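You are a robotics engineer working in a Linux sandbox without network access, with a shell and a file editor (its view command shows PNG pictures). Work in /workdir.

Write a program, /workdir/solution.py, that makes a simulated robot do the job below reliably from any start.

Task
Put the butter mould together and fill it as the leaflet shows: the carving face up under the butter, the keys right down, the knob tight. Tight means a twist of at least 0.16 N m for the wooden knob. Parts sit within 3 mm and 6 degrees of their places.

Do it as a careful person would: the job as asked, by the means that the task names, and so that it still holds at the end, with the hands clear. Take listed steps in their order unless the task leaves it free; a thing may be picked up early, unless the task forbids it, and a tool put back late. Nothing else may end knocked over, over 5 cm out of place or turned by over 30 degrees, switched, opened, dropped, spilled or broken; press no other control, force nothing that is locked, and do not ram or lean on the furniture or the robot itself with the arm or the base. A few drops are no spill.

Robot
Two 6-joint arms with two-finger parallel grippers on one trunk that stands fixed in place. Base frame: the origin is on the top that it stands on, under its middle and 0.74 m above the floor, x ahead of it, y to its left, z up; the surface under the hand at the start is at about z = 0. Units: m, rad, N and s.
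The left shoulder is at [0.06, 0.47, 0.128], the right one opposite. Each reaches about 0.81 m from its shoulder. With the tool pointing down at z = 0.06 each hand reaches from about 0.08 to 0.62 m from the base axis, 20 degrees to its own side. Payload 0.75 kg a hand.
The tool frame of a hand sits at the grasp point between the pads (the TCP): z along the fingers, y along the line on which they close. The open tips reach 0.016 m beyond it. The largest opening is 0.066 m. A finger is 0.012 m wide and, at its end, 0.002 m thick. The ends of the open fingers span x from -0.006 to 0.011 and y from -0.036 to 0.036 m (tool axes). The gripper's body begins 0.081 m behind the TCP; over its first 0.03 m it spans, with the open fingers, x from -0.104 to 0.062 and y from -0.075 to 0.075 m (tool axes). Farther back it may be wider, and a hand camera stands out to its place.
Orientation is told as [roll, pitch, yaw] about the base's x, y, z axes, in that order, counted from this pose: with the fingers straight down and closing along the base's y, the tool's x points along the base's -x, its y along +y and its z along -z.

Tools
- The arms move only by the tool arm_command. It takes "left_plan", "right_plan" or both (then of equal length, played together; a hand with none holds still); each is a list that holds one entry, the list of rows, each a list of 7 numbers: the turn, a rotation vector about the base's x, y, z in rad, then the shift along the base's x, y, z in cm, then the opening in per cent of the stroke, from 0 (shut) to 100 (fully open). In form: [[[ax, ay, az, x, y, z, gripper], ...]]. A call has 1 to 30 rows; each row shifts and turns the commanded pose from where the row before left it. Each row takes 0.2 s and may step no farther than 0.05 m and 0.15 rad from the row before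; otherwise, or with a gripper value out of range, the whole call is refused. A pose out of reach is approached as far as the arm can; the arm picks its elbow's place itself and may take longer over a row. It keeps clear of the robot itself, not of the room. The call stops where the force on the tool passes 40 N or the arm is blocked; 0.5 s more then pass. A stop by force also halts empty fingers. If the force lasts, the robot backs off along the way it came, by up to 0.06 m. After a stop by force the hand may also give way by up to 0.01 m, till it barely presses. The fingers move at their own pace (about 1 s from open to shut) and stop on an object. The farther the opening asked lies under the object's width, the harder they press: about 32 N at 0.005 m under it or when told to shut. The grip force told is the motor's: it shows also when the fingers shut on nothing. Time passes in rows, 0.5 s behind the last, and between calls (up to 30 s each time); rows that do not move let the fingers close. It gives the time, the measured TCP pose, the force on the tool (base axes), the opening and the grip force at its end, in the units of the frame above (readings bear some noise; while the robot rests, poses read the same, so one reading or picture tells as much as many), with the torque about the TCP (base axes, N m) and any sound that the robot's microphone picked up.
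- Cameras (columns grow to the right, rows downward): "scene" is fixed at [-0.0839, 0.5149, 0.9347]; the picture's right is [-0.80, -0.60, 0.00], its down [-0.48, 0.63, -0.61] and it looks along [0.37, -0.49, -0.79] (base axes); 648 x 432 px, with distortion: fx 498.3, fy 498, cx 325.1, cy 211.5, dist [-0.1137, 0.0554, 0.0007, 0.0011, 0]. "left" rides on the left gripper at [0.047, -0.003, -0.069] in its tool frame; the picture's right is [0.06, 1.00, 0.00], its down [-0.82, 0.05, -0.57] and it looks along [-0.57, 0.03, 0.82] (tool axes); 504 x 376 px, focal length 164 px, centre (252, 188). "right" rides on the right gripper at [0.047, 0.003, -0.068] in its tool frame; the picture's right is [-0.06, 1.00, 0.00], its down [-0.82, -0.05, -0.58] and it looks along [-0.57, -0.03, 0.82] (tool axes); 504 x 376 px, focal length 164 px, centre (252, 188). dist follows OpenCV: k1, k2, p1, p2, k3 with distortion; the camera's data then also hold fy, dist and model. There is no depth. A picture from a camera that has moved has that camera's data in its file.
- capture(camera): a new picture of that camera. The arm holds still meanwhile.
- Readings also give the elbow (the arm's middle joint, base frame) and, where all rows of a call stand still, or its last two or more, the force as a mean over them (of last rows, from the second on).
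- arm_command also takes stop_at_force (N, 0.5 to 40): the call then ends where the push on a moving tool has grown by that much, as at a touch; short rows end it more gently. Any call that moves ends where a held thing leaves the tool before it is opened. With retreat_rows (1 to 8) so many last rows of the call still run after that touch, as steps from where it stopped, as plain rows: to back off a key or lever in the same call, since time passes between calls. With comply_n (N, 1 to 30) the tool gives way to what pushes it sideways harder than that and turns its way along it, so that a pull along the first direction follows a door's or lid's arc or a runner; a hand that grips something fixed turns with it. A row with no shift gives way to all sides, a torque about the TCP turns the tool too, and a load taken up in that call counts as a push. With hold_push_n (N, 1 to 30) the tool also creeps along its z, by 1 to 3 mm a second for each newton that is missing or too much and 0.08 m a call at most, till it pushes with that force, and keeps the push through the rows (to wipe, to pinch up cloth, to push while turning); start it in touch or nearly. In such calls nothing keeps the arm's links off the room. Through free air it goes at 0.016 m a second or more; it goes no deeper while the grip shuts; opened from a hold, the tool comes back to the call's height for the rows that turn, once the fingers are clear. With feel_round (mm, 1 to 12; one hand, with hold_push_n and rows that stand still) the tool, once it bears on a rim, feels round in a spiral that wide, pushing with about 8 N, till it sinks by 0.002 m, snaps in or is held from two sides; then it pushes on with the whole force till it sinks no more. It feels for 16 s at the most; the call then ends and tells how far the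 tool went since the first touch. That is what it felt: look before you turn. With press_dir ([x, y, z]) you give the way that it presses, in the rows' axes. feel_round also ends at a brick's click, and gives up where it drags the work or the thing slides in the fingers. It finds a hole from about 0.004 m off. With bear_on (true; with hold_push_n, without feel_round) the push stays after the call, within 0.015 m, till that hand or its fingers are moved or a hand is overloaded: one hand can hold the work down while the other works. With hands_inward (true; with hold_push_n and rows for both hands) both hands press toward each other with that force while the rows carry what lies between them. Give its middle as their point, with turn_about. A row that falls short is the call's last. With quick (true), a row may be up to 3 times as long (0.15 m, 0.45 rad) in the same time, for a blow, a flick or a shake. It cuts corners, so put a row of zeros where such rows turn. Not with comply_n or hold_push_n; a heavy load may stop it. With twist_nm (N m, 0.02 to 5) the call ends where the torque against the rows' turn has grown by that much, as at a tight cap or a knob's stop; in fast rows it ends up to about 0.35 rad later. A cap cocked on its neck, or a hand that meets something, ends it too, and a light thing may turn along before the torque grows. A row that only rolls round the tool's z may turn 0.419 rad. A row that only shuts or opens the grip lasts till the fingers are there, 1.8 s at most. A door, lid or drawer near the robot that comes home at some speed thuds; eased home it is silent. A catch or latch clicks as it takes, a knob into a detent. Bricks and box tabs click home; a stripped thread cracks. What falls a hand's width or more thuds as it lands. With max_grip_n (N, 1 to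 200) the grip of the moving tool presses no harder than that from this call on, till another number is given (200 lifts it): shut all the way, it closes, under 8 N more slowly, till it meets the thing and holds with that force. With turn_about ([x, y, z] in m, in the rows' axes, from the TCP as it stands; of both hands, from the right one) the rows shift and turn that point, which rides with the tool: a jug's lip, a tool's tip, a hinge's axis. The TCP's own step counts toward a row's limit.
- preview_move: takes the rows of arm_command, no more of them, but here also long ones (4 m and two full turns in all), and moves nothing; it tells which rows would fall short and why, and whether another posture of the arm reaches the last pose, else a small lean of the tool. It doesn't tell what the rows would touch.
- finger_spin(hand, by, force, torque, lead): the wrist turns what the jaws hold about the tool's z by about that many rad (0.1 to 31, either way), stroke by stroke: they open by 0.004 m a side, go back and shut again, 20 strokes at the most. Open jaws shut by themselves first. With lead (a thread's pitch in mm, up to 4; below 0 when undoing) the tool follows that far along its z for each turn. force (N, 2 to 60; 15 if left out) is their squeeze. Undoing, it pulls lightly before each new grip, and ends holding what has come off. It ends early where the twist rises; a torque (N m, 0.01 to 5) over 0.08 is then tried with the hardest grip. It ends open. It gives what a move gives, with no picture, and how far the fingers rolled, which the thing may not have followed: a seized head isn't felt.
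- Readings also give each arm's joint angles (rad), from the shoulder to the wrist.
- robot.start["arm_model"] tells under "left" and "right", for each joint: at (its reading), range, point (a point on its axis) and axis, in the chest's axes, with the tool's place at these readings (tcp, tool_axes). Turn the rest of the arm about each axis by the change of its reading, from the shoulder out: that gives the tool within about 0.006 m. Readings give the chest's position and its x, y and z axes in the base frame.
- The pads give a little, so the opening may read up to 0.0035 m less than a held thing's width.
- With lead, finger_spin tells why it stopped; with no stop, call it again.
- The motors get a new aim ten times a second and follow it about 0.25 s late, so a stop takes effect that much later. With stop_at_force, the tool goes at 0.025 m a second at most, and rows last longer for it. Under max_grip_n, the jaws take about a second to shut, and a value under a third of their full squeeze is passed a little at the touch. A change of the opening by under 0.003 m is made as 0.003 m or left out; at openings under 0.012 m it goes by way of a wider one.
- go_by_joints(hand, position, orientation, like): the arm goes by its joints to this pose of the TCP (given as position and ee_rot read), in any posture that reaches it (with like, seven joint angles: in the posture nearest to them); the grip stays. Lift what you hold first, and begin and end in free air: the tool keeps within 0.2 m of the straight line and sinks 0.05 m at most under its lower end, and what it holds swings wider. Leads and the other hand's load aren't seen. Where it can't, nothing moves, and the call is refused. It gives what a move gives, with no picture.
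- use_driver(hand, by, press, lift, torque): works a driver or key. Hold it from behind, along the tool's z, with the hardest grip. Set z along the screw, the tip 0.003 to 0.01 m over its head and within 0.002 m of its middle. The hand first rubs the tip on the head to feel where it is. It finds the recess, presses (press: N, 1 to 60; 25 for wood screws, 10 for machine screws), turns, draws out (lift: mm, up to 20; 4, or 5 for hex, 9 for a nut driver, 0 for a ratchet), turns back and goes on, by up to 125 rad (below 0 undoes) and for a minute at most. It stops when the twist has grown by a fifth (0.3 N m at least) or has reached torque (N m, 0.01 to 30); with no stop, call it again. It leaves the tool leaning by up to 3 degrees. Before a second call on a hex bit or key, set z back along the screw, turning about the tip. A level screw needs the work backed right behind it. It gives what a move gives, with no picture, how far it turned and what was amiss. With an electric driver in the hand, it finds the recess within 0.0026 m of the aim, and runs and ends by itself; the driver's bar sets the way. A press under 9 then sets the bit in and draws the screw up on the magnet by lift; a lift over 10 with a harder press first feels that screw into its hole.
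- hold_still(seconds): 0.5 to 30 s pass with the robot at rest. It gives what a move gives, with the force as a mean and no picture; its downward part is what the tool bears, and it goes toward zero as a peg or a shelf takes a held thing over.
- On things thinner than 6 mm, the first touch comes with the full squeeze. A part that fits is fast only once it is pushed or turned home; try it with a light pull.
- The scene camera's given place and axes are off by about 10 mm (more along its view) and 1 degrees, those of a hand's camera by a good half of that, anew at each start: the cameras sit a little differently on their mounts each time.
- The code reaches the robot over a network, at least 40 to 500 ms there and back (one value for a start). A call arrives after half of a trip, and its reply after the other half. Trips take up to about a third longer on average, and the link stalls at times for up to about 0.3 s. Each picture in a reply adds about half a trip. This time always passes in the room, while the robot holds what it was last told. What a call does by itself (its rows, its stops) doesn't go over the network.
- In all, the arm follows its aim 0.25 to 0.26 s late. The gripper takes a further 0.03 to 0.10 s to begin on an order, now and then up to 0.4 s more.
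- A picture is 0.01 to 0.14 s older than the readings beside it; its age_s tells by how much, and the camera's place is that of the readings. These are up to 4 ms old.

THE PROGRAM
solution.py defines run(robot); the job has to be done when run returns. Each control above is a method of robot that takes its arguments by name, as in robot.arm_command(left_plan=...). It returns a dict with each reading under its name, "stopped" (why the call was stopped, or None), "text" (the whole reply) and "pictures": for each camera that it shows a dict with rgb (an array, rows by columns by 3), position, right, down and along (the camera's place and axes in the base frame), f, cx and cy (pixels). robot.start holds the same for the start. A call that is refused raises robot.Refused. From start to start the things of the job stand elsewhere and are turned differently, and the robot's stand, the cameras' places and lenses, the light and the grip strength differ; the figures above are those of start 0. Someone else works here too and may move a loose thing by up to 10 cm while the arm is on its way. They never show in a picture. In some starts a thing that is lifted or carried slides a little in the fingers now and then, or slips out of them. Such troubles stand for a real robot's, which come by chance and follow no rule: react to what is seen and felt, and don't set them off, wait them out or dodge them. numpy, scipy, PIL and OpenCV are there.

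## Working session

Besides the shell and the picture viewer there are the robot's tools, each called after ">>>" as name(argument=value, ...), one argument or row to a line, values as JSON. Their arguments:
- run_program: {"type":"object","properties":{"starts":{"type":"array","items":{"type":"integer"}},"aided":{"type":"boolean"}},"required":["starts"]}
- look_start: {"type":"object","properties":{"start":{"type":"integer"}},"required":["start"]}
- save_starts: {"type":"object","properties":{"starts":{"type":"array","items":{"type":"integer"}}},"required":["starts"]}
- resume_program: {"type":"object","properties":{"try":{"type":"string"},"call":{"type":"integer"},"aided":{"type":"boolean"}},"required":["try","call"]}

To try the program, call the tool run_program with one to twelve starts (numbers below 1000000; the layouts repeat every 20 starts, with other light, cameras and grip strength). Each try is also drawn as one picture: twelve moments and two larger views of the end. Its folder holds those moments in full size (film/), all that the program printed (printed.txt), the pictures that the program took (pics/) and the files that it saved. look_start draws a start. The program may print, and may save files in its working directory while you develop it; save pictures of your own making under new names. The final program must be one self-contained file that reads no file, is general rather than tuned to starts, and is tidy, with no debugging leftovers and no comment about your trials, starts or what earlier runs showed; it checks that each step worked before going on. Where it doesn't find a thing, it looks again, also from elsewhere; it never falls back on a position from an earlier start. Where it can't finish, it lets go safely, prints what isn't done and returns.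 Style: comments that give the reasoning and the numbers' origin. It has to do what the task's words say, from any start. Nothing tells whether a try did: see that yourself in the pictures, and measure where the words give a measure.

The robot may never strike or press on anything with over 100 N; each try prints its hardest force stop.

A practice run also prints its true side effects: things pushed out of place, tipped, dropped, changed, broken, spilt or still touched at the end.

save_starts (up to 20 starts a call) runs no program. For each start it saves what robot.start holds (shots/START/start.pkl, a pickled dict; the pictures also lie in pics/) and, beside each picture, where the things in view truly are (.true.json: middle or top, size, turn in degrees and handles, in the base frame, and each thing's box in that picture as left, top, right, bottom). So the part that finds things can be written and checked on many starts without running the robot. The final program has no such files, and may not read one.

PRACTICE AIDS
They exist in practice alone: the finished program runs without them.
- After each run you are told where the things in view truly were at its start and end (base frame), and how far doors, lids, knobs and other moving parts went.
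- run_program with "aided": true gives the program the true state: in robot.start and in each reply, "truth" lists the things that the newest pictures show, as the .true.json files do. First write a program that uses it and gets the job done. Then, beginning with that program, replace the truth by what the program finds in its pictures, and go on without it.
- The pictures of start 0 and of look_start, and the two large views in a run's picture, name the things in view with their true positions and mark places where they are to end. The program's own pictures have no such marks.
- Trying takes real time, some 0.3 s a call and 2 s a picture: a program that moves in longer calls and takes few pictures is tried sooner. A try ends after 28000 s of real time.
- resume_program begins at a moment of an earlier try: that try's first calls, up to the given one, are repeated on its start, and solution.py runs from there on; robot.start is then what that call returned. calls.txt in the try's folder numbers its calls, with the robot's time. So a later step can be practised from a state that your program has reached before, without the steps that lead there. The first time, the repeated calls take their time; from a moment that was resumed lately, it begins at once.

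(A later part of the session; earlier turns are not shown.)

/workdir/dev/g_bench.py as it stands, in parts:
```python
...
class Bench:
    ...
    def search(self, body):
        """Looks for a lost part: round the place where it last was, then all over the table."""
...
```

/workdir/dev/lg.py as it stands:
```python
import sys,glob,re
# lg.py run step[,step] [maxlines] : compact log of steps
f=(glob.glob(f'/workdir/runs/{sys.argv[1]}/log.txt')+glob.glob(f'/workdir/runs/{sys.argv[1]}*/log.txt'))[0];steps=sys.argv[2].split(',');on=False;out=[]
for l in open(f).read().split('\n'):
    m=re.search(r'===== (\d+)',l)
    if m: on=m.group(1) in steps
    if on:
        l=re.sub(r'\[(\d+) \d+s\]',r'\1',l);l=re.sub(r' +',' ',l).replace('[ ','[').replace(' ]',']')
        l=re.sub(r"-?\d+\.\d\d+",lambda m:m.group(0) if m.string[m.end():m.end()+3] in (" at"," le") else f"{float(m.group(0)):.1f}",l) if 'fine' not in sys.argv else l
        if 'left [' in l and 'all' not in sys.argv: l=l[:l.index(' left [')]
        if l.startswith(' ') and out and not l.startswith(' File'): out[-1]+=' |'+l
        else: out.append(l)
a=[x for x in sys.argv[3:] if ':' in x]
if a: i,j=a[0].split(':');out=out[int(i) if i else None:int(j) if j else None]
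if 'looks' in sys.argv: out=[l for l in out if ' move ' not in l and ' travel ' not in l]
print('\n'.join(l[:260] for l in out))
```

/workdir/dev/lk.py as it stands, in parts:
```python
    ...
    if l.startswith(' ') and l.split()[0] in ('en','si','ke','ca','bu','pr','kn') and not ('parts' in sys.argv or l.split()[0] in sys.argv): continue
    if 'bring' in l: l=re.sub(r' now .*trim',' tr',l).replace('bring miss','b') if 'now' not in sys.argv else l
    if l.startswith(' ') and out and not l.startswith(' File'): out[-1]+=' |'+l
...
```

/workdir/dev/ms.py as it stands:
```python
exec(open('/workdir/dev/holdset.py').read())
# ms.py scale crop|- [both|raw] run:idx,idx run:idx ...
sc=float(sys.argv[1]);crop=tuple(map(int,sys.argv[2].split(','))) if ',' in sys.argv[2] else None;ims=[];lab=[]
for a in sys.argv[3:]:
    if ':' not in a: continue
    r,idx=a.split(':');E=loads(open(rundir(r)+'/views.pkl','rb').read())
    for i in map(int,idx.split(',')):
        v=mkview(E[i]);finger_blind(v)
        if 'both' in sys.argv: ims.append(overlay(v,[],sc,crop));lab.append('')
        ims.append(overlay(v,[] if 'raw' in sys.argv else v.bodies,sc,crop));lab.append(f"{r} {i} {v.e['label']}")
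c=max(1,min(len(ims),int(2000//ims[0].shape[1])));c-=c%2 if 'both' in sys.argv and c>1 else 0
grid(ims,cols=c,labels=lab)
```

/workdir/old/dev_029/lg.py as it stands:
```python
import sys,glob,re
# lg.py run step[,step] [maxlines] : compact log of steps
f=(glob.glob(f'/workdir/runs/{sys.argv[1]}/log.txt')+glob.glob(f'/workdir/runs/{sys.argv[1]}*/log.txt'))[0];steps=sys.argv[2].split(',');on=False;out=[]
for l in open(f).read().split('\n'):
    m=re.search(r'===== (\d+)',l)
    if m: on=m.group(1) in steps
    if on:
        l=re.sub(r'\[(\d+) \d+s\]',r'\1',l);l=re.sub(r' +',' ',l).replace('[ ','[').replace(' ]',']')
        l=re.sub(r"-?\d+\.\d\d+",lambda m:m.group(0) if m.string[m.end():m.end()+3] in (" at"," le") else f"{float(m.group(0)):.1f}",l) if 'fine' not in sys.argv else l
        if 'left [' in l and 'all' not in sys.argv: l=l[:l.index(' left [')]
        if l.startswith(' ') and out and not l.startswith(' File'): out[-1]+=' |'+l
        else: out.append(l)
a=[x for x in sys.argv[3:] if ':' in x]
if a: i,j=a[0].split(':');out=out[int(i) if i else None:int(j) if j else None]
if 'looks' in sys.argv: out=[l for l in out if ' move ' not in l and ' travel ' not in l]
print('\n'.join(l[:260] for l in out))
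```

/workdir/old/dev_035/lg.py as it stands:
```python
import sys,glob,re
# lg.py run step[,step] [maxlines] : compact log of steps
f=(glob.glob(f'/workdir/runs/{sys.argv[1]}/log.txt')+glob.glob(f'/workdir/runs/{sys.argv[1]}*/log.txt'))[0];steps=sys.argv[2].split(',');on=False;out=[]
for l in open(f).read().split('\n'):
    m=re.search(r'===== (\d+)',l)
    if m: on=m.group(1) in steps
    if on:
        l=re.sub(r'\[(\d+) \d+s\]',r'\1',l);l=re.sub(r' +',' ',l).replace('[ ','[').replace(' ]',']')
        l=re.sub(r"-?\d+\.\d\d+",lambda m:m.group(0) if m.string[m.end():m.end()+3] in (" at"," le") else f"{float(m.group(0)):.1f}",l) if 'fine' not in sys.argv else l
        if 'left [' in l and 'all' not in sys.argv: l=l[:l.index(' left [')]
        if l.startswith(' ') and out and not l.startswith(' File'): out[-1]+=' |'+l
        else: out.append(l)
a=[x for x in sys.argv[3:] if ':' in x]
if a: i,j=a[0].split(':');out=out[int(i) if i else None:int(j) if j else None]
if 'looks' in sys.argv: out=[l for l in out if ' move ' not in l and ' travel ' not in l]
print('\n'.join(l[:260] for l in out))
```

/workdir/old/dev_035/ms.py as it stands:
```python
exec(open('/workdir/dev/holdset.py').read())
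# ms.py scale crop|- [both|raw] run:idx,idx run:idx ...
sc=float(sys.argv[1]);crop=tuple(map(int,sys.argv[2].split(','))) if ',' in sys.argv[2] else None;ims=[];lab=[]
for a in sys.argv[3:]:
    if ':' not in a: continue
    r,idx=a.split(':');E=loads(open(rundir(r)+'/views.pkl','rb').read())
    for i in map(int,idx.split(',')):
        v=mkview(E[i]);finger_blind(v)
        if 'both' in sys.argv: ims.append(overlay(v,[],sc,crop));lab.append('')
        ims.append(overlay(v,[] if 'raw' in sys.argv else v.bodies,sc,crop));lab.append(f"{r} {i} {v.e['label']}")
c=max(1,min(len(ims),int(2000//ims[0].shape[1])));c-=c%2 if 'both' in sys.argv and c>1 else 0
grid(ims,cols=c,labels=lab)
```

View /workdir/pics/a.png

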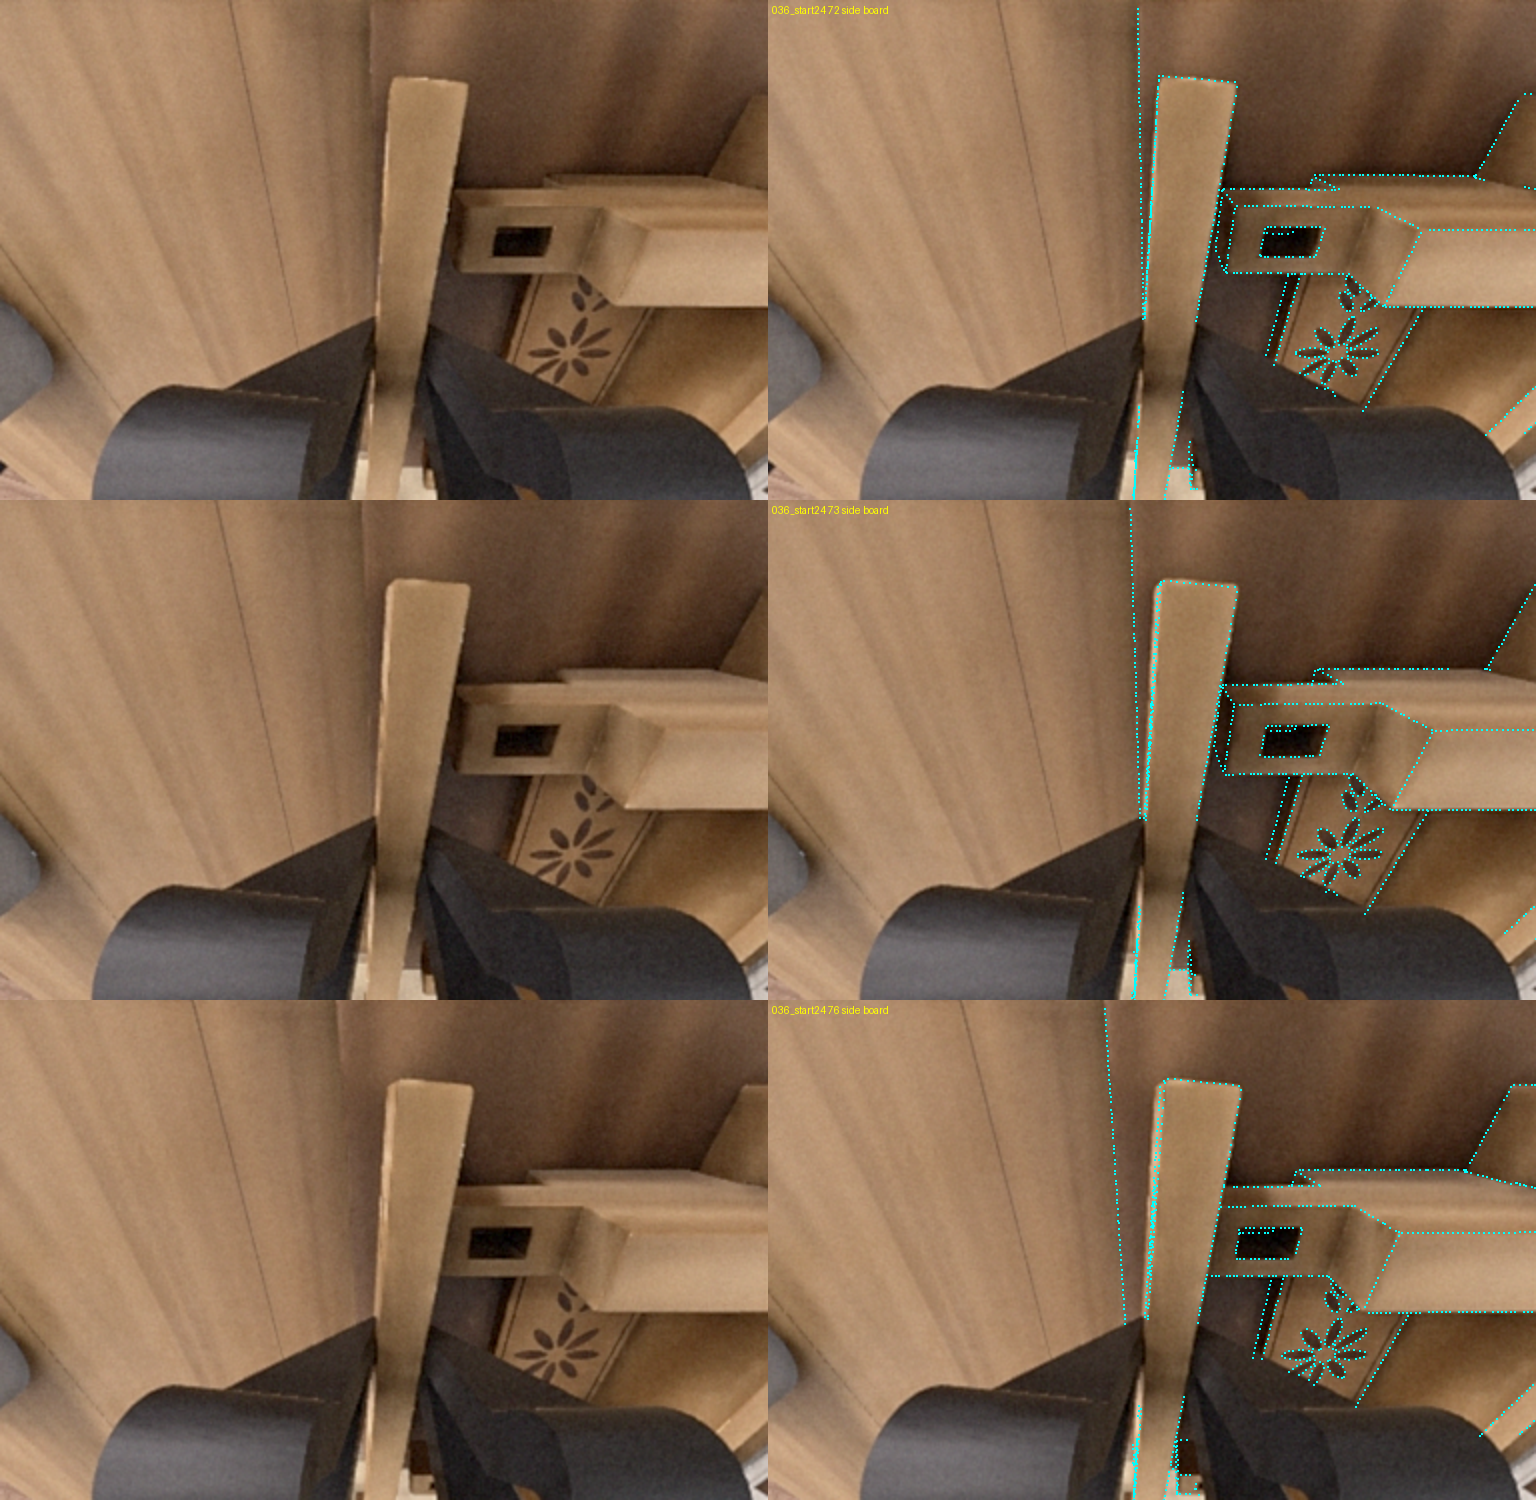

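```bash
cd /workdir && export OMP_NUM_THREADS=1 OPENBLAS_NUM_THREADS=1 && python3 dev/lk.py 036_start31 4 now 14:150 | sed -e 's/| mould [0-9.]* at/m/' -e 's/bring miss/b/' -e 's/ trim.*//' -e 's/ q2.*//' | cut -c1-200
```

```text
149 look#53 0.70 | 0.73 tips [0.6 19.6 42.9] [-14.8 0.4 -0.1] m [0 0.4 -0.1] | now [85.8 -3 97.8] [-5.3 -5.5 4.1]
150 b [2.6 0.5 -0.5] now [79.6 0.8 28.5] [-0.1 0.1 3.8]
151 true side [415 66 77] -86 1;
151 look#54 0.71 | 0.77 tips [0.6 19.6 42.8] [-14.8 0.5 -0.1] m [0.1 0.4 0] | now [79.5 0.8 27.9] [-0.1 0.1 3.8]
152 b [0.2 0.3 -0.1] now [81.9 0.8 8.1] [0.1 -0.1 4.2]
153 true side [417 66 57] -86 1;
153 look#55 0.74 | 0.80 tips [0.6 19.6 42.8] [-14.8 0.4 -0.1] m [0.1 0.5 0.1] | now [81.7 1.1 8.1] [0.2 0 4]
154 b [-0.4 3 -7.8] now [82.7 -1.8 3.8] [-0.8 -0.2 4]
155 true side [418 64 53] -86 1;
155 look#56 0.74 | 0.71 tips [0.5 19.7 46.3] [-15.6 0.3 -0.4] m [0.1 0.5 0.1] | now [82.8 -0.8 0.4] [0.1 0 4.3]
156 b [-1.7 2.1 -2.3] now [82.9 -0.9 0.8] [-0.3 -0.4 4.4]
157 b [-1.8 1 -1.8] now [80.9 0.4 0.6] [-0.3 -0.4 4.6]
158 b [-2.3 0.3 -2.1] now [78.5 0.9 0.9] [-0.3 -0.4 4.3]
159 b [-2.6 -0.4 -1.9] now [76.3 1.6 0.8] [-0.3 -0.3 4.2]
160 b [-3.8 0 -1.8] now [76 1.3 0.8] [-0.4 -0.4 4.5]
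161 true side [410 67 53] -86 0;
161 look#57 0.72 | 0.69 tips [0.3 19.3 46.3] [-15.6 0.3 -0.3] m [0.1 0.2 0.1] | now [75.5 1.7 0.4] [-0.6 -0.3 4.2]
162 move l off [-1.7 -0.2 0.1] [0.1 -0.2 0.1]
163 b [0.7 0.3 -1.9] now [80.5 1.1 0.5] [-0.2 -0.1 4]
164 b [-1.4 0.2 -1.1] now [80.2 1.2 0] [-0.4 -0.5 4.2]
165 b [-0.6 -0.9 -1.2] now [76.8 2.3 0] [-0.2 0 4.1]
166 b [-2.7 -0.2 -1.5] now [76.7 1.6 0.1] [-0.1 -0.5 4.3]
167 b [-2.8 0.4 -1.3] now [74.3 1 0.1] [-0.3 -0.4 3.7]
168 b [-2.1 0.2 -1.2] now [72.4 1.2 0.1] [-0.3 -0.2 4.2]
169 b [-1.7 0 -1.3] now [70.5 1.4 0.3] [-0.4 -0.3 4.3]
170 true side [405 66 53] -86 0;
170 look#58 0.74 | 0.72 tips [-0.1 19.9 46.3] [-15.6 0.2 0.2] m [-0.1 0.1 0.2] | now [70.8 0.7 0.4] [-0.5 -0.3 3.8]
170 entered [0 0.4 -0.1]
171 b [-1.3 1.2 -1.2] now [72.4 0.4 -0.3] [-0.2 -0.6 5.4]
172 b [-2.5 1 -1.6] now [71.8 0.6 -0.2] [-0.2 -0.5 5.3]
173 b [-1.8 -0.1 -1.6] now [69.4 1.6 -0.1] [-0.2 -0.3 4.6]
174 b [-1.4 -0.1 -1.4] now [67.6 1.6 -0.2] [-0.1 -0.2 3.5]
175 b [-2.6 -0.3 -1.5] now [67.2 1.7 -0.1] [-0.1 -0.1 3.4]
176 b [-3.1 -0.1 -2.1] now [66.6 1.5 0.3] [-0.3 -0.5 2.8]
177 true side [401 67 53] -87 0;
177 look#59 0.67 | 0.69 tips [-0.1 19.9 46.3] [-15.6 0.2 0.2] m [0.2 -0.9 0.1] | now [66.6 1.5 0.1] [-0.3 -0.3 2.8]
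178 move l off [-1.5 -0.3 -0.3] [0 0.1 -0.1]
179 b [-1 0.5 -1.1] now [72 0.3 -0.4] [-0.3 -0.2 5.7]
180 b [-1.6 -0.2 -1.4] now [70.7 1 -0.4] [-0.2 -0.3 5.3]
181 b [-1.6 -0.4 -1.2] now [69.1 1.1 -0.5] [-0.1 -0.2 4.3]
182 b [-0.3 -0.5 -1.5] now [66.2 1.2 -0.3] [-0.3 0 3.5]
183 b [-1.2 -1.1 -1.1] now [65.5 1.8 -0.5] [-0.1 0 3.3]
184 b [-2.7 -1.1 -1.1] now [65.4 1.7 -0.5] [-0.1 0 3.2]
185 b [-4.2 -1.3 -1] now [65.3 1.9 -0.5] [0 0 3.1]
186 look#60 0.70 | 0.76 tips [-0.1 19.8 46.3] [-15.6 0.2 -0.3] m [-0.1 -0.6 0.1] | now [65.7 1.8 0.1] [-0.1 -0.1 3.7]
187 move l off [-1.6 -0.8 0.1] [-0.1 0.2 -0.1]
188 b [-1.1 -0.5 -1.3] now [72.2 0.7 -0.2] [-0.3 -0.1 5.4]
189 b [-2.8 -0.8 -1.2] now [71.8 0.9 -0.4] [-0.1 -0.3 5.4]
190 b [-1.4 -0.7 -1.2] now [69.1 0.8 -0.4] [-0.1 0 4.2]
191 b [-3.6 -0.6 -1.2] now [68.9 0.6 -0.4] [-0.1 -0.1 4.1]
192 look#61 0.68 | 0.73 tips [-0.1 19.8 46.3] [-15.6 0.2 -0.3] m [-0.3 0 0.2] | now [68.8 1 0.1] [-0.3 0 4.2]
193 move l off [-1.7 -1 0.1] [-0.1 0.2 -0.1]
194 b [-1.8 2.1 -1.6] now [73 0 0.1] [-0.3 -0.5 5.4]
195 b [-0.6 1.8 -1.9] now [70.1 0.3 0] [-0.4 -0.2 4.9]
196 b [-0.7 0.5 -1.5] now [68.3 1.6 -0.1] [-0.1 0 4.4]
197 b [-0.7 0.6 -1.9] now [66.8 1.4 0.1] [-0.2 0 3.4]
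198 b [-2 0.4 -1.9] now [66.6 1.6 0] [-0.3 -0.3 3.2]
199 b [0.1 -0.3 -1.7] now [63.6 2.3 0] [-0.1 0.1 2.4]
200 b [-1.5 -0.4 -1.7] now [63.5 2.3 0.1] [-0.1 0.1 2.3]
201 true side [398 67 53] -88 0;
201 look#62 0.68 | 0.75 tips [-0.1 19.8 46.3] [-15.6 0.2 -0.3] m [-0.1 -0.2 0.2] | now [63.2 1.6 -0.1] [-0.1 0.1 2.1]
201 entered [0 1.9 -0.1]
202 grip 0 -> 11.5 11.5
203 b [-0.7 0.2 -3.5] now [64.5 1.1 -0.5] [-0.2 -0.2 1.8]
204 look#63 0.68 | 0.76 tips [0 19.8 45.7] [-15.8 0 -0.3] m [-0.2 0.4 0.2] | now [64 1.5 0.6] [-0.1 0 1.9]
205 b [-0.3 -0.7 -1.8] now [61 0.7 0.3] [-0.1 0 0.2]
206 b [-3.1 -0.3 -2] now [60.7 0.3 0.5] [-0.1 0 0.3]
207 true side [395 65 53] -90 0;
207 look#64 0.70 | 0.75 tips [0 19.8 45.7] [-15.8 0 -0.3] m [-0.6 0.6 0.1] | now [60.8 0.5 0.6] [-0.1 0 0.4]
208 relax l [-0.4 0.1 -0.1]
209 grip 20 -> 19.7 0
210 move l off [0 0 0.8] [0 -0.1 0]
211 grip 0 -> 11.5 12.7
212 b [-1.1 1.4 -4.1] now [62.3 -0.8 0.1] [-0.3 -0.1 0.4]
213 look#65 0.68 | 0.71 tips [-0.3 19.6 46] [-16.3 -0.4 -0.4] m [-0.9 0.9 0.3] | now [62.2 -0.6 0.4] [0 0 0.6]
214 b [-3.3 1.2 -2.4] now [62.5 -1.2 0.8] [-0.4 -0.4 0.5]
215 look#66 0.70 | 0.72 tips [0 19.1 46] [-16.3 -0.4 -0.3] m [-0.9 1 0.2] | now [61.6 -0.8 0.5] [-0.3 -0.3 0.2]
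216 relax l [0 -0.2 -0.1]
217 grip 20 -> 19.7 0
218 move l off [0.6 -1.1 0.9] [-0.2 -0.2 -0.1]
219 grip 0 -> 11.5 12.3
220 b [-0.6 0.2 -4.4] now [63.4 -1.3 0.4] [-0.2 -0.1 0.1]
221 true side [397 63 53] -90 0;
221 look#67 0.65 | 0.77 tips [0 19.5 46.4] [-16.5 -0.8 -0.1] m [-0.8 1.9 0.2] | now [62.9 -1.2 0.2] [-0.1 0 -0.1]
222 b [-2.2 0.7 -1.9] now [62 -0.7 0.4] [-0.2 -0.2 0.1]
223 b [-2.1 0.5 -2.2] now [58.9 -0.5 0.7] [-0.3 -0.2 0]
224 b [-1.9 0.6 -2.1] now [55.5 -0.6 0.6] [0 -0.5 0.1]
225 b [-1.8 0.8 -2.3] now [52.3 -0.8 0.8] [-0.5 -0.3 0.1]
226 b [-3 0.4 -2.2] now [50.5 -0.4 0.7] [-0.3 -0.4 0.3]
227 b [-2 -0.1 -2.3] now [46.4 0.1 0.8] [-0.2 -0.3 0]
228 b [-4 0.6 -2.2] now [45.3 -0.6 0.7] [-0.3 -0.5 0.4]
229 true side [379 64 53] -90 1;
229 look#68 0.68 | 0.68 tips [0 19.5 46.4] [-16.5 -0.8 -0.1] m [-0.8 1.1 0.2] | now [44.9 -0.7 0.7] [-0.1 -0.4 0.2]
230 relax l [-0.2 0.3 -0.2]
231 grip 20 -> 19.7 0.1
232 move l off [1.2 -1.1 0.8] [-0.3 -0.4 -0.1]
233 grip 0 -> 11.8 11.9
234 b [-0.8 0.7 -4.2] now [47.7 -1 0.2] [-0.2 0 -0.2]
235 look#69 0.71 | 0.72 tips [-0.1 18.3 46.2] [-17.3 -1.2 0.3] m [-0.9 1.4 0.2] | now [46.8 -0.9 0.3] [-0.1 0.1 0.1]
236 b [-2.5 0.6 -2.1] now [46.3 -0.6 0.6] [-0.2 -0.4 0.3]
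237 b [-3 1 -2.1] now [43.8 -1 0.6] [-0.4 -0.2 0]
238 b [-3.7 0.3 -2] now [41.6 -0.3 0.5] [-0.2 -0.1 0.1]
239 true side [376 64 53] -90 1;
239 look#70 0.72 | 0.73 tips [0 18.3 46.2] [-17.3 -1.1 0] m [-1 0.3 0.3] | now [41.2 -0.7 0.5] [-0.2 0 0.3]
240 relax l [0.1 0.5 -0.3]
241 grip 20 -> 19.7 0.1
242 move l off [1 -1.3 1.5] [-0.3 -0.4 0]
243 grip 0 -> 11.5 11.2
244 b [-0.9 1.1 -4.1] now [44.3 -1.2 0.1] [-0.4 -0.3 0.1]
245 look#71 0.65 | 0.68 tips [0 16.8 46.6] [-18.1 -1.6 -0.5] m [-1 0.6 0.2] | now [43.1 -0.8 0.6] [-0.2 -0.1 0.7]
246 b [-2.8 0.8 -2.2] now [43.1 -0.8 0.7] [-0.3 -0.3 0.3]
247 b [-3.8 0.1 -2.4] now [41.3 -0.1 0.8] [-0.2 -0.3 0.3]
248 look#72 0.71 | 0.60 tips [0 16.8 46.6] [-18.1 -1.6 -0.5] m [-0.9 -0.4 0.3] | now [40.9 -0.6 0.4] [0 -0.2 0.2]
249 relax l [-0.3 0.1 -0.3]
250 grip 20 -> 19.7 0
251 move l off [1.2 -0.7 1.7] [-0.2 -0.4 -0.1]
252 grip 0 -> 11.5 12.5
252 TROUBLE the side board does not slide home
253 grip 0 -> 11.5 12.5
254 b [1.5 1.2 0.1] now [78.5 -1.8 0.1] [-0.1 -0.1 0.1]
255 move l off [-0.7 2.1 -2.9] [0.4 0.2 0.1]
```

```bash
cd /workdir && export OMP_NUM_THREADS=1 OPENBLAS_NUM_THREADS=1 && grep -E "true|TROUBLE|=====|confirm|wide" runs/036_start31/log.txt | awk '/===== 4/{f=1} f' | grep -E "end|TROUBLE|=====|carved" | cut -c1-200 | head -70
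```

```text
[137 280s] ===== 4 side board
[252 430s] TROUBLE the side board does not slide home
[256 437s] ===== 5 review
[259 448s] ===== 6 side board
[333 546s] TROUBLE the side board does not slide home
[337 553s] ===== 7 review
[340 564s] ===== 8 side board
[430 681s] TROUBLE the side board does not slide home
[434 688s] ===== 9 review
[437 699s] ===== 10 side board
[508 792s] TROUBLE the side board does not slide home
[512 798s] ===== 11 review
[515 810s] ===== 12 side board
[540 848s]    true end [0.332, 0.006, 0.05] -90.0 2; side [0.397, 0.067, 0.058] -86.0 6; end [0.333, 0.125, 0.05] -90.0 3;
[566 878s]    true carved [0.331, 0.065, 0.028] -90.0 0;
[575 889s]    true mould [0.332, 0.065, 0.011] -90.0 0; end [0.332, 0.124, 0.049] -91.0 0;
[587 904s] TROUBLE the side board does not slide home
[591 910s] ===== 13 review
[594 922s] ===== 14 side board
[673 1024s] TROUBLE the side board does not slide home
[677 1030s] ===== 15 review
[680 1042s] ===== 16 side board
[714 1092s]    true end [0.33, 0.124, 0.051] -90.0 3;
[757 1142s] TROUBLE the side board does not slide home
[761 1148s] ===== 17 review
[764 1160s] ===== 18 side board
[833 1251s] TROUBLE the side board does not slide home
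[837 1257s] ===== 19 review
[841 1270s] ===== 20 side board
[890 1336s]    true end [0.328, 0.125, 0.049] -89.0 0; carved [0.328, 0.066, 0.028] -89.0 0;
[898 1345s]    true end [0.33, 0.008, 0.049] -89.0 1; side [0.383, 0.068, 0.054] -88.0 4;
[907 1356s]    true end [0.325, 0.126, 0.049] -88.0 1;
[911 1362s] TROUBLE the side board does not slide home
```

```bash
cd /workdir && export OMP_NUM_THREADS=1 OPENBLAS_NUM_THREADS=1 && cat > dev/sb.py <<'EOF'
import re,sys,glob
# per side-board step: the lags along the way, pecks, regrips, plinth shift
for f in sorted(sum([glob.glob(f'/workdir/runs/{a}*/log.txt') for a in sys.argv[1:]],[])):
    L=open(f).read();parts=re.split(r'===== (\d+) (.*)',L)
    for i in range(1,len(parts),3):
        if parts[i+1]!='side board': continue
        t=parts[i+2];o=''
        for l in t.split('\n'):
            m=re.search(r'bring miss \[(.*?)\] now \[(.*?)\]',l)
            if m:
                a=list(map(float,m.group(1).split()));b=list(map(float,m.group(2).split()))
                if b[2]<3: o+=f' {-a[0]*(1 if b[0]>0 else -1):.0f}'
            elif 'look#' in l and o: o+='|'
            elif 'entered' in l: o+=' E'
            elif 'relax' in l: o+=' R'
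            elif 'TROUBLE' in l: o+=' !'
        M=re.findall(r'mould [\d.]+ at \[(.*?)\]',t)
        print(f.split('/')[-2][-7:],parts[i],o.replace('-0','0').replace(' ','')[:170],'plinth',' '.join(f'{float(b)-float(a):.1f}' for a,b in zip(M[0].split(),M[-1].split())) if M else '')
EOF
python3 dev/sb.py 036
```

```text
start22 4 2|1111221|E1011121|E1|0112120113|R|| plinth 0.2 -0.4 -0.1
start22 5 0|1234|133224|-1233|2335|1333|22333|1233|123234|! plinth -1.5 -0.7 0.6
start22 7 -1|1323222|E-11323|-1222232|E-2|1212121123|R0|2|R|| plinth 1.7 -0.5 -0.5
start24 4 01123|-201023|-211123|-300124|-1211121|E0222233|E1|2222121322|R|| plinth -0.6 0.2 -0.2
start24 5 0|1344|23434|02324|0235|2244|13433|0224|13333|! plinth -0.7 0.6 0.2
start24 7 0|2333|1334|2324|2344|0133|1113234|-3013|122134|! plinth -0.9 -0.1 0.2
start24 9 -1|02333|-1134|13123|12333|-1133|0243|-1123|222234|! plinth -0.9 0.2 0.3
start24 11 -1|0346|4544|23334|1344|23334|23434|0243|2233|! plinth -1.0 0.2 0.4
start24 13 -2|-1244|23323|02424|1233|0123|1223|02234|112224|! plinth -1.3 0.3 0.2
start24 15 -1|0244|1333223|E1232233|E-1|134|R-1|23|R-1|3|R-1|23|R-1|24|R!0 plinth 0.4 0.9 0.1
start24 17 -1|0233|1233|1233|2233|13323|1244|22233|133234|! plinth -1.5 0.2 0.3
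start24 19 -1|0232322|E1021233|E-1|123|R0|35|R-2|25|R-1|34|R0|34|R!0 plinth 0.5 2.4 0.1
start24 21 -1|1124|3333|023334|1123|-11234|123224|-20224|121224|! plinth -0.2 0.9 0.1
start26 4 0|0213|1223|0224|0214|0357|0213|0464|-20124|! plinth -0.4 0.5 0.1
start26 6 1|0203223|E-1111222|E0|1211121223|R|| plinth 0.0 0.2 -0.2
start26 7 0|2222112|E-1111221|E-1|2212131223|R|| plinth -0.1 0.3 0.1
start27 4 -1|0120222|E-2001211|E1|1021101113|R|| plinth -1.2 -0.1 -0.1
start27 5 -1|0222322|-1333332|E0223213|E-1|23|R-1|22232223|R-1|23|R-1|2|R|| plinth -0.3 -0.1 -0.3
start28 4 0|11-123|-2111312|E-3-101211|E1|14|R-1|14|R-1|03|R0|12333|R0|01|R|| plinth -0.2 0.2 -0.2
start28 5 0|12033|-123223|-213333|-2133|13333|14233|023224|132234|! plinth -0.2 0.4 0.2
start28 7 -1|0101-112|E-2011121|E0|1-111211213|R|| plinth 0.5 -0.3 -0.1
start29 4 0|0122223|-2121222|E-1112222|E1|333|R1|14|R1|224|R0|23|R0|24|R!-1 plinth 2.5 -1.9 -1.0
start29 6 1|1121011|E-2000001|E-1|0101101101|R|| plinth -0.7 -0.6 0.0
start29 7 1|2123223|E1223221|E0|213|R0|0124|R0|12223|R|| plinth 1.2 -1.2 0.4
start30 4 0|0112123|E-1120233|E-1|0010122113|R|| plinth -0.5 0.3 0.0
start30 5 0|1222112|E0221222|E-1|23|R-1|23|R0|223|R-1|23|R-1|1223|R!-1 plinth 0.1 -0.0 0.0
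start30 7 0|1112122|E0122222|E-1|22331233|R-1|223|R|| plinth 0.3 0.3 0.1
start31 4 22234|-1113322|E132133|1220134|1314|2111201|E1|03|R1|3|R1|2222324|R1|234|R1|34|R!-1 plinth -1.0 -0.8 0.4
start31 6 -1|0113322|E1212223|E0|3|R1|3|R0|24|R0|2302224|R0|14|R!-2 plinth -0.2 0.1 0.1
start31 8 -1|1212333|E1122133|112233|2232301|E0|3233|R0|34|R0|4|R0|23|R0|224|R!-2 plinth 0.0 0.2 0.1
start31 10 1|100-10-10|E111-1-1-10|E1|02114|R0|4|R0|14|R0|3|R0|3|R!-2 plinth -0.1 -0.2 0.1
start31 12 -1|-1-1-10-2-10|E-2-101132|E1|25|R0|-1225|R1|24|R1|14|R0|3|R!-3 plinth -1.8 0.7 -0.1
start31 14 -1|-1101101|E00-10112|0-1-20-1-11|E0|03|R0|03|R0|4|R0|24|R0|34|R!-1 plinth -1.1 0.8 0.3
start31 16 -1|10-10001|E00-11233|0-101133|E1|3|R1|225|R0|3|R1|3|R0|3|R!-2 plinth -0.6 -0.7 -0.3
start31 18 0|1000001|E01-1-2-1-1-1|E1|034|R1|3|R0|4|R0|33|R0|4|R!-1 plinth -1.1 -2.5 -0.3
start31 20 -2|00-200-2-1|E0-2-2-2-2-2-3|E1|23|R1|4|R0|336|R0|3|R0|23|R!-7 plinth -2.8 -0.2 0.6
start34 4 -121223|-3-11224|-2011234|-112224|-110113|-4-11124|-1100121|E01-1-2-1-20|E1|-213|R1|0122111|R|| plinth -2.9 3.2 1.0
start34 5 4|43334|1523|1345|4544|3314|2443|1455|2445|! plinth 0.1 0.2 -0.2
start34 7 1|2434|0344|3445|2425|2554|23334|-1134|2435|! plinth 0.1 0.3 -0.0
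start34 9 0|1324|0233|12323|0113212|E022233|0212234|2234|313323|-2112334|-1121222|E-1|23|R-1|36|R0|1223313|R0|333|R|| plinth 1.5 -2.2 0.4
start38 4 1|020124|-301335|-1212112|E-2000121|E0|0311011011|R|| plinth -1.1 1.1 0.1
start38 5 -2|-12233|0222222|E1-1-1010-1|E-1|-11224|R-1|1222223|R|| plinth 0.3 -0.5 -0.1
start56 4 0|1212211|E-1012121|E2|32100221213|R|| plinth 0.3 0.3 -0.2
start56 5 0|1212322|E0121232|1222122|E-1|2333132222|R|| plinth -0.2 0.4 0.2
```

```bash
cd /workdir && export OMP_NUM_THREADS=1 OPENBLAS_NUM_THREADS=1 && python3 dev/lk.py 036_start31 12 now 0:50 | sed -e 's/| mould [0-9.]* at/m/' -e 's/bring miss/b/' -e 's/ trim.*//' -e 's/ q2.*//' | cut -c1-200 | grep -v "^5[12][0-9] b"; echo; python3 dev/lk.py 036_start31 4,6,8,10 now looks | grep -E "look|====" | sed -e 's/.*tips/tips/' -e 's/| mould.*//' | uniq | awk 'NR%4==0' | head -30
```

```text
515 ===== 12 side board
516 travel r off [0.7 1.2 -0.8] [0.2 -0.1 0.2]
517 travel l off [3.3 -3.6 68.1] [-5.2 -5.2 0.3]
518 look#127 0.74 | 0.42 tips [-2.9 12.4 47.1] [-24.5 -3.9 -0.7] m [-0.4 -0.4 0.1] | now [84.4 -5.4 94.5] [-6.5 -5.8 4.8]
520 true side [413 65 82] -86 5;
520 look#128 0.73 | 0.49 tips [-2.9 12.5 53.5] [-24.8 -3.5 -0.5] m [-0.4 -0.1 0.1] | now [81.7 0.4 19.7] [0.5 -0.7 3.7]
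522 true side [414 64 70] -86 4;
522 look#129 0.72 | 0.47 tips [-2.9 12.5 53.5] [-24.8 -3.5 -0.5] m [-0.5 0.2 0.1] | now [82 -0.7 8.4] [0.2 -0.1 3.8]
524 true side [413 65 59] -86 4;
524 look#130 0.71 | 0.44 tips [-2.7 12.9 50] [-24.7 -3.4 -1.3] m [-0.6 0.1 0] | now [81.2 -0.3 0.1] [-0.1 0.1 4.6]
530 b [0.8 -0.3 2.4] now [69.7 0.7 -4.3] [0.4 0.2 4]
531 b [0.3 -1.1 2.8] now [68.6 1.5 -4.7] [0.4 0.1 4.1]
532 look#131 0.69 | 0.44 tips [-2.1 13.5 50] [-24.7 -3.4 -1.7] m [0.2 -0.4 -0.1] | now [68.4 0.3 -5.1] [0.2 0.3 4.2]
532 entered [0 -0.3 0]
533 b [1.8 0.7 3.5] now [69.2 1.1 -5] [0.1 0.1 5.5]
534 b [1.4 0.2 2.3] now [68.1 1.6 -3.5] [0.2 0 5]
535 b [0.3 0.1 1.7] now [67.2 1.7 -3] [0.2 0.2 4.6]
536 b [-0.8 -0.3 0.9] now [66.5 2 -2.3] [0.1 -0.1 3.8]
537 b [-1.3 -0.6 0.6] now [65.9 2.3 -1.9] [0.1 -0.1 3.2]
538 b [-2.7 0.1 0] now [65.9 1.6 -1.5] [0 -0.2 2.9]
539 b [-2.2 -1 0.7] now [64.2 2.6 -2.2] [0.1 0.1 2.3]
540 true end [332 6 50] -90 2; side [397 67 58] -86 6; end [333 125 50] -90 3;
540 look#132 0.56 | 0.20 tips [-1.9 12.9 50] [-24.7 -3.4 -1.5] m [-0.2 -1.2 -0.1] | now [64.7 3 -2.2] [0.2 0.1 2.5]
540 entered [0 -0.1 0]
541 grip 0 -> 12 10.8
542 b [-1.3 1.6 0.1] now [65.8 1.7 -4.1] [-0.4 -0.2 3]
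543 true side [398 67 55] -85 5;
543 look#133 0.64 | 0.16 tips [-1.5 12.6 45.8] [-25.1 -3.6 -1.5] m [-0.9 -0.4 0] | now [65.2 2.1 0.6] [-0.2 -0.3 2.8]
544 b [-2.3 -1.8 -2.2] now [64.4 1.8 0.7] [-0.1 0 1]
545 b [-5.3 -1 -0.4] now [64.5 1 -1.1] [-0.5 -0.2 1.4]
546 look#134 0.66 | 0.13 tips [-2.1 13.3 45.8] [-25.1 -3.5 -2] m [-1.2 -0.1 0.1] | now [65.4 0.5 -0.8] [-0.5 -0.2 1.9]
547 relax l [0 -0.1 -0.1]
548 grip 20 -> 20.4 0.1
549 move l off [0.5 -0.5 0.9] [-0.1 -0.1 0.1]
550 grip 0 -> 12.2 10
551 b [-0.5 -0.3 -3] now [67.5 0.8 -1] [-0.1 -0.3 2.7]
552 look#135 0.69 | 0.21 tips [-1.7 12.9 44.6] [-25.3 -3.8 -2.3] m [-1.6 0.2 0.1] | now [66 1.1 0.3] [0 0.1 3.4]
553 b [1.2 0.8 -1.6] now [61.7 -0.8 0.1] [0 -0.1 0.1]
554 b [-1.9 1.1 -1.9] now [61.7 -1.1 0.4] [-0.3 -0.2 0.3]
555 b [-1.8 -0.3 -2.1] now [58.5 0.3 0.6] [-0.2 -0.1 0.6]
556 b [-4.5 -0.3 -2] now [58.2 0.3 0.5] [-0.2 -0.2 0.8]
557 look#136 0.66 | 0.44 tips [0.1 12.9 44.6] [-25.3 -3.9 -2.1] m [-1.7 0.1 0.1] | now [56.5 0.3 0.4] [-0.4 -0.1 0.6]

tips [0.6 19.6 42.9] [-14.8 0.5 -0.1]
tips [0.5 19.7 46.3] [-15.6 0.3 -0.4] 
tips [0 19.8 45.7] [-15.8 0 -0.3] 
tips [-0.1 18.3 46.2] [-17.3 -1.2 0.3] 
tips [-0.4 16.3 49.5] [-17.7 -1 -0.2] 
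tips [-0.1 16.1 46.3] [-18.2 -0.9 -1.6] 
tips [-2.1 15.2 46.4] [-19.7 -3.4 -0.3] 
tips [-0.2 13.3 46.5] [-21.6 -1.4 -0.4] 
tips [-0.1 13.3 45.3] [-22.1 -1.9 -0.8] 
tips [-1.8 14.6 45.6] [-23.5 -3.5 -0.3] 
tips [-1.2 12.9 49.5] [-23.5 -3 -0.5] 
tips [-2.3 11.6 44.8] [-24.2 -3.8 -0.4] 
tips [-2.3 10.9 44.8] [-25.3 -4.7 -0.5] 
```

```bash
cd /workdir && export OMP_NUM_THREADS=1 OPENBLAS_NUM_THREADS=1 && python3 dev/lk.py 036_start35 0,1,2,3,4 | grep -vE "^[0-9]+ travel" | cut -c1-250 | head -60; python3 dev/ms.py 1.5 - both 036_start35:19,20,21,22
```

```text
0 ===== 0 survey
43 locate end board True 0.82 at [-32.7 235.7 -11.6] [0 -0.2 -0.1] 9
43 locate end board True 0.81 at [-32.8 165.4 -11.7] [-0.1 -0.2 0.1] 9
43 locate carved block True 0.80 at [165.3 363.8 -12.1] [-0.1 -0.9 32.9] 9
43 locate butter True 0.80 at [58.9 -151.6 -10.9] [-1.8 -2.3 89.8] 9
43 locate presser True 0.82 at [-7.1 -460.1 -12.5] [-0.3 -0.1 -74.4] 9
43 locate knob True 0.84 at [107.6 -285.7 -12.4] [0 0 3] 9
43 mapped [0.8 0.9 0.8 0.8 0.8 0.7 0.7 0.7 0.8 0.8 0.8 0.8 0.8 0.8 0.9] [0.8 0.8 0.8 0.8 0.8 0.8 0.8 0.8 0.8 0.8 0.8 0.8 0.8 0.8 0.8 0.8 0.8 0.8] leaflet [210.6 12.2 -22] [0 0 -0.5]
43 ===== 1 end board
43 plan left end board 0.1 0 z [0 -0.2 -1] x [0 1 -0.2]
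43 plan left end board 0.1 0 z [0 -0.2 -1] x [0 1 -0.2]
47 look#19 0.81 | end board 0.83 at [-32.9 235.3 -12] [-0.1 -0.2 0]
48 move l off [-0.1 -0.7 -0.5] [-0.1 0 0.2] q2 2.2 tw 0 w 66
49 look#20 0.82 | end board 0.79 at [-32.9 235.1 -12.2] [-0.3 -0.2 0]
50 move l off [-0.2 -0.8 7.7] [-0.6 -0.4 0.5] q2 2.2 tw 0 w 66
50 TROUBLE the fingers do not get round the end board
51 grip 76 -> 66 0.2
52 move l off [-1.3 1.1 0.3] [0 -0.4 -0.1] q2 2.2 tw 0 w 66
53 ===== 2 end board
53 plan left end board 0.1 0 z [0 -0.2 -1] x [0 1 -0.2]
53 plan left end board 0.1 0 z [0 -0.2 -1] x [0 1 -0.2]
56 true end [304 298 45] -90 0;
56 look#21 0.81 | end board 0.83 at [-31.5 233.2 -12.2] [0 -0.2 0]
57 move l off [0.1 0.6 -0.1] [0 -0.3 -0.1] q2 2.2 tw 0 w 66
58 look#22 0.83 | end board 0.79 at [-31.5 233 -12.1] [-0.3 -0.2 0.1]
59 move l off [0.6 -3 8.1] [-0.9 -0.4 0.3] q2 2.2 tw 0.1 w 66
59 TROUBLE the fingers do not get round the end board
60 grip 76 -> 66 0.1
61 move l off [0 -1.1 -0.9] [0 -0.1 -0.1] q2 2.2 tw 0.1 w 66
62 ===== 3 end board
62 plan left end board 0.1 0 z [0 -0.1 -1] x [0 1 -0.1]
62 plan left end board 0.1 0 z [0 -0.1 -1] x [0 1 -0.1]
65 look#23 0.82 | end board 0.83 at [-30.1 231.5 -11.7] [-0.2 -0.1 2]
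66 move l off [-0.3 -0.1 -1] [-0.2 -0.1 0] q2 2.2 tw 0 w 66
67 look#24 0.83 | end board 0.78 at [-30.3 231.4 -11.9] [-0.3 -0.2 2]
68 move l off [0.4 -2.2 7.2] [-0.5 -0.6 0.1] q2 2.2 tw -0.1 w 66
68 TROUBLE the fingers do not get round the end board
69 grip 76 -> 66 0.2
70 move l off [0.8 -0.7 0.1] [-0.3 -0.1 0] q2 2.1 tw 0 w 66
71 ===== 4 end board
71 plan left end board 0.1 0 z [0 -0.1 -1] x [0 1 -0.1]
71 plan left end board 0.1 0 z [0 -0.1 -1] x [0 1 -0.1]
74 true end [306 294 45] -88 0;
74 look#25 0.82 | end board 0.83 at [-28.6 229.4 -12] [-0.2 -0.2 2.2]
75 move l off [0 -2.1 0.1] [-0.2 -0.2 -0.1] q2 2.1 tw 0 w 66
76 look#26 0.82 | end board 0.81 at [-28.8 229.3 -12] [-0.3 -0.3 2.2]
77 move l off [1 -2.1 7.7] [-0.5 -0.7 0] q2 2.2 tw -0.1 w 66
77 TROUBLE the fingers do not get round the end board
78 grip 76 -> 66 0
79 move l off [0.5 0.4 1.4] [-0.1 0.1 -0.1] q2 2.1 tw 0.1 w 66
```

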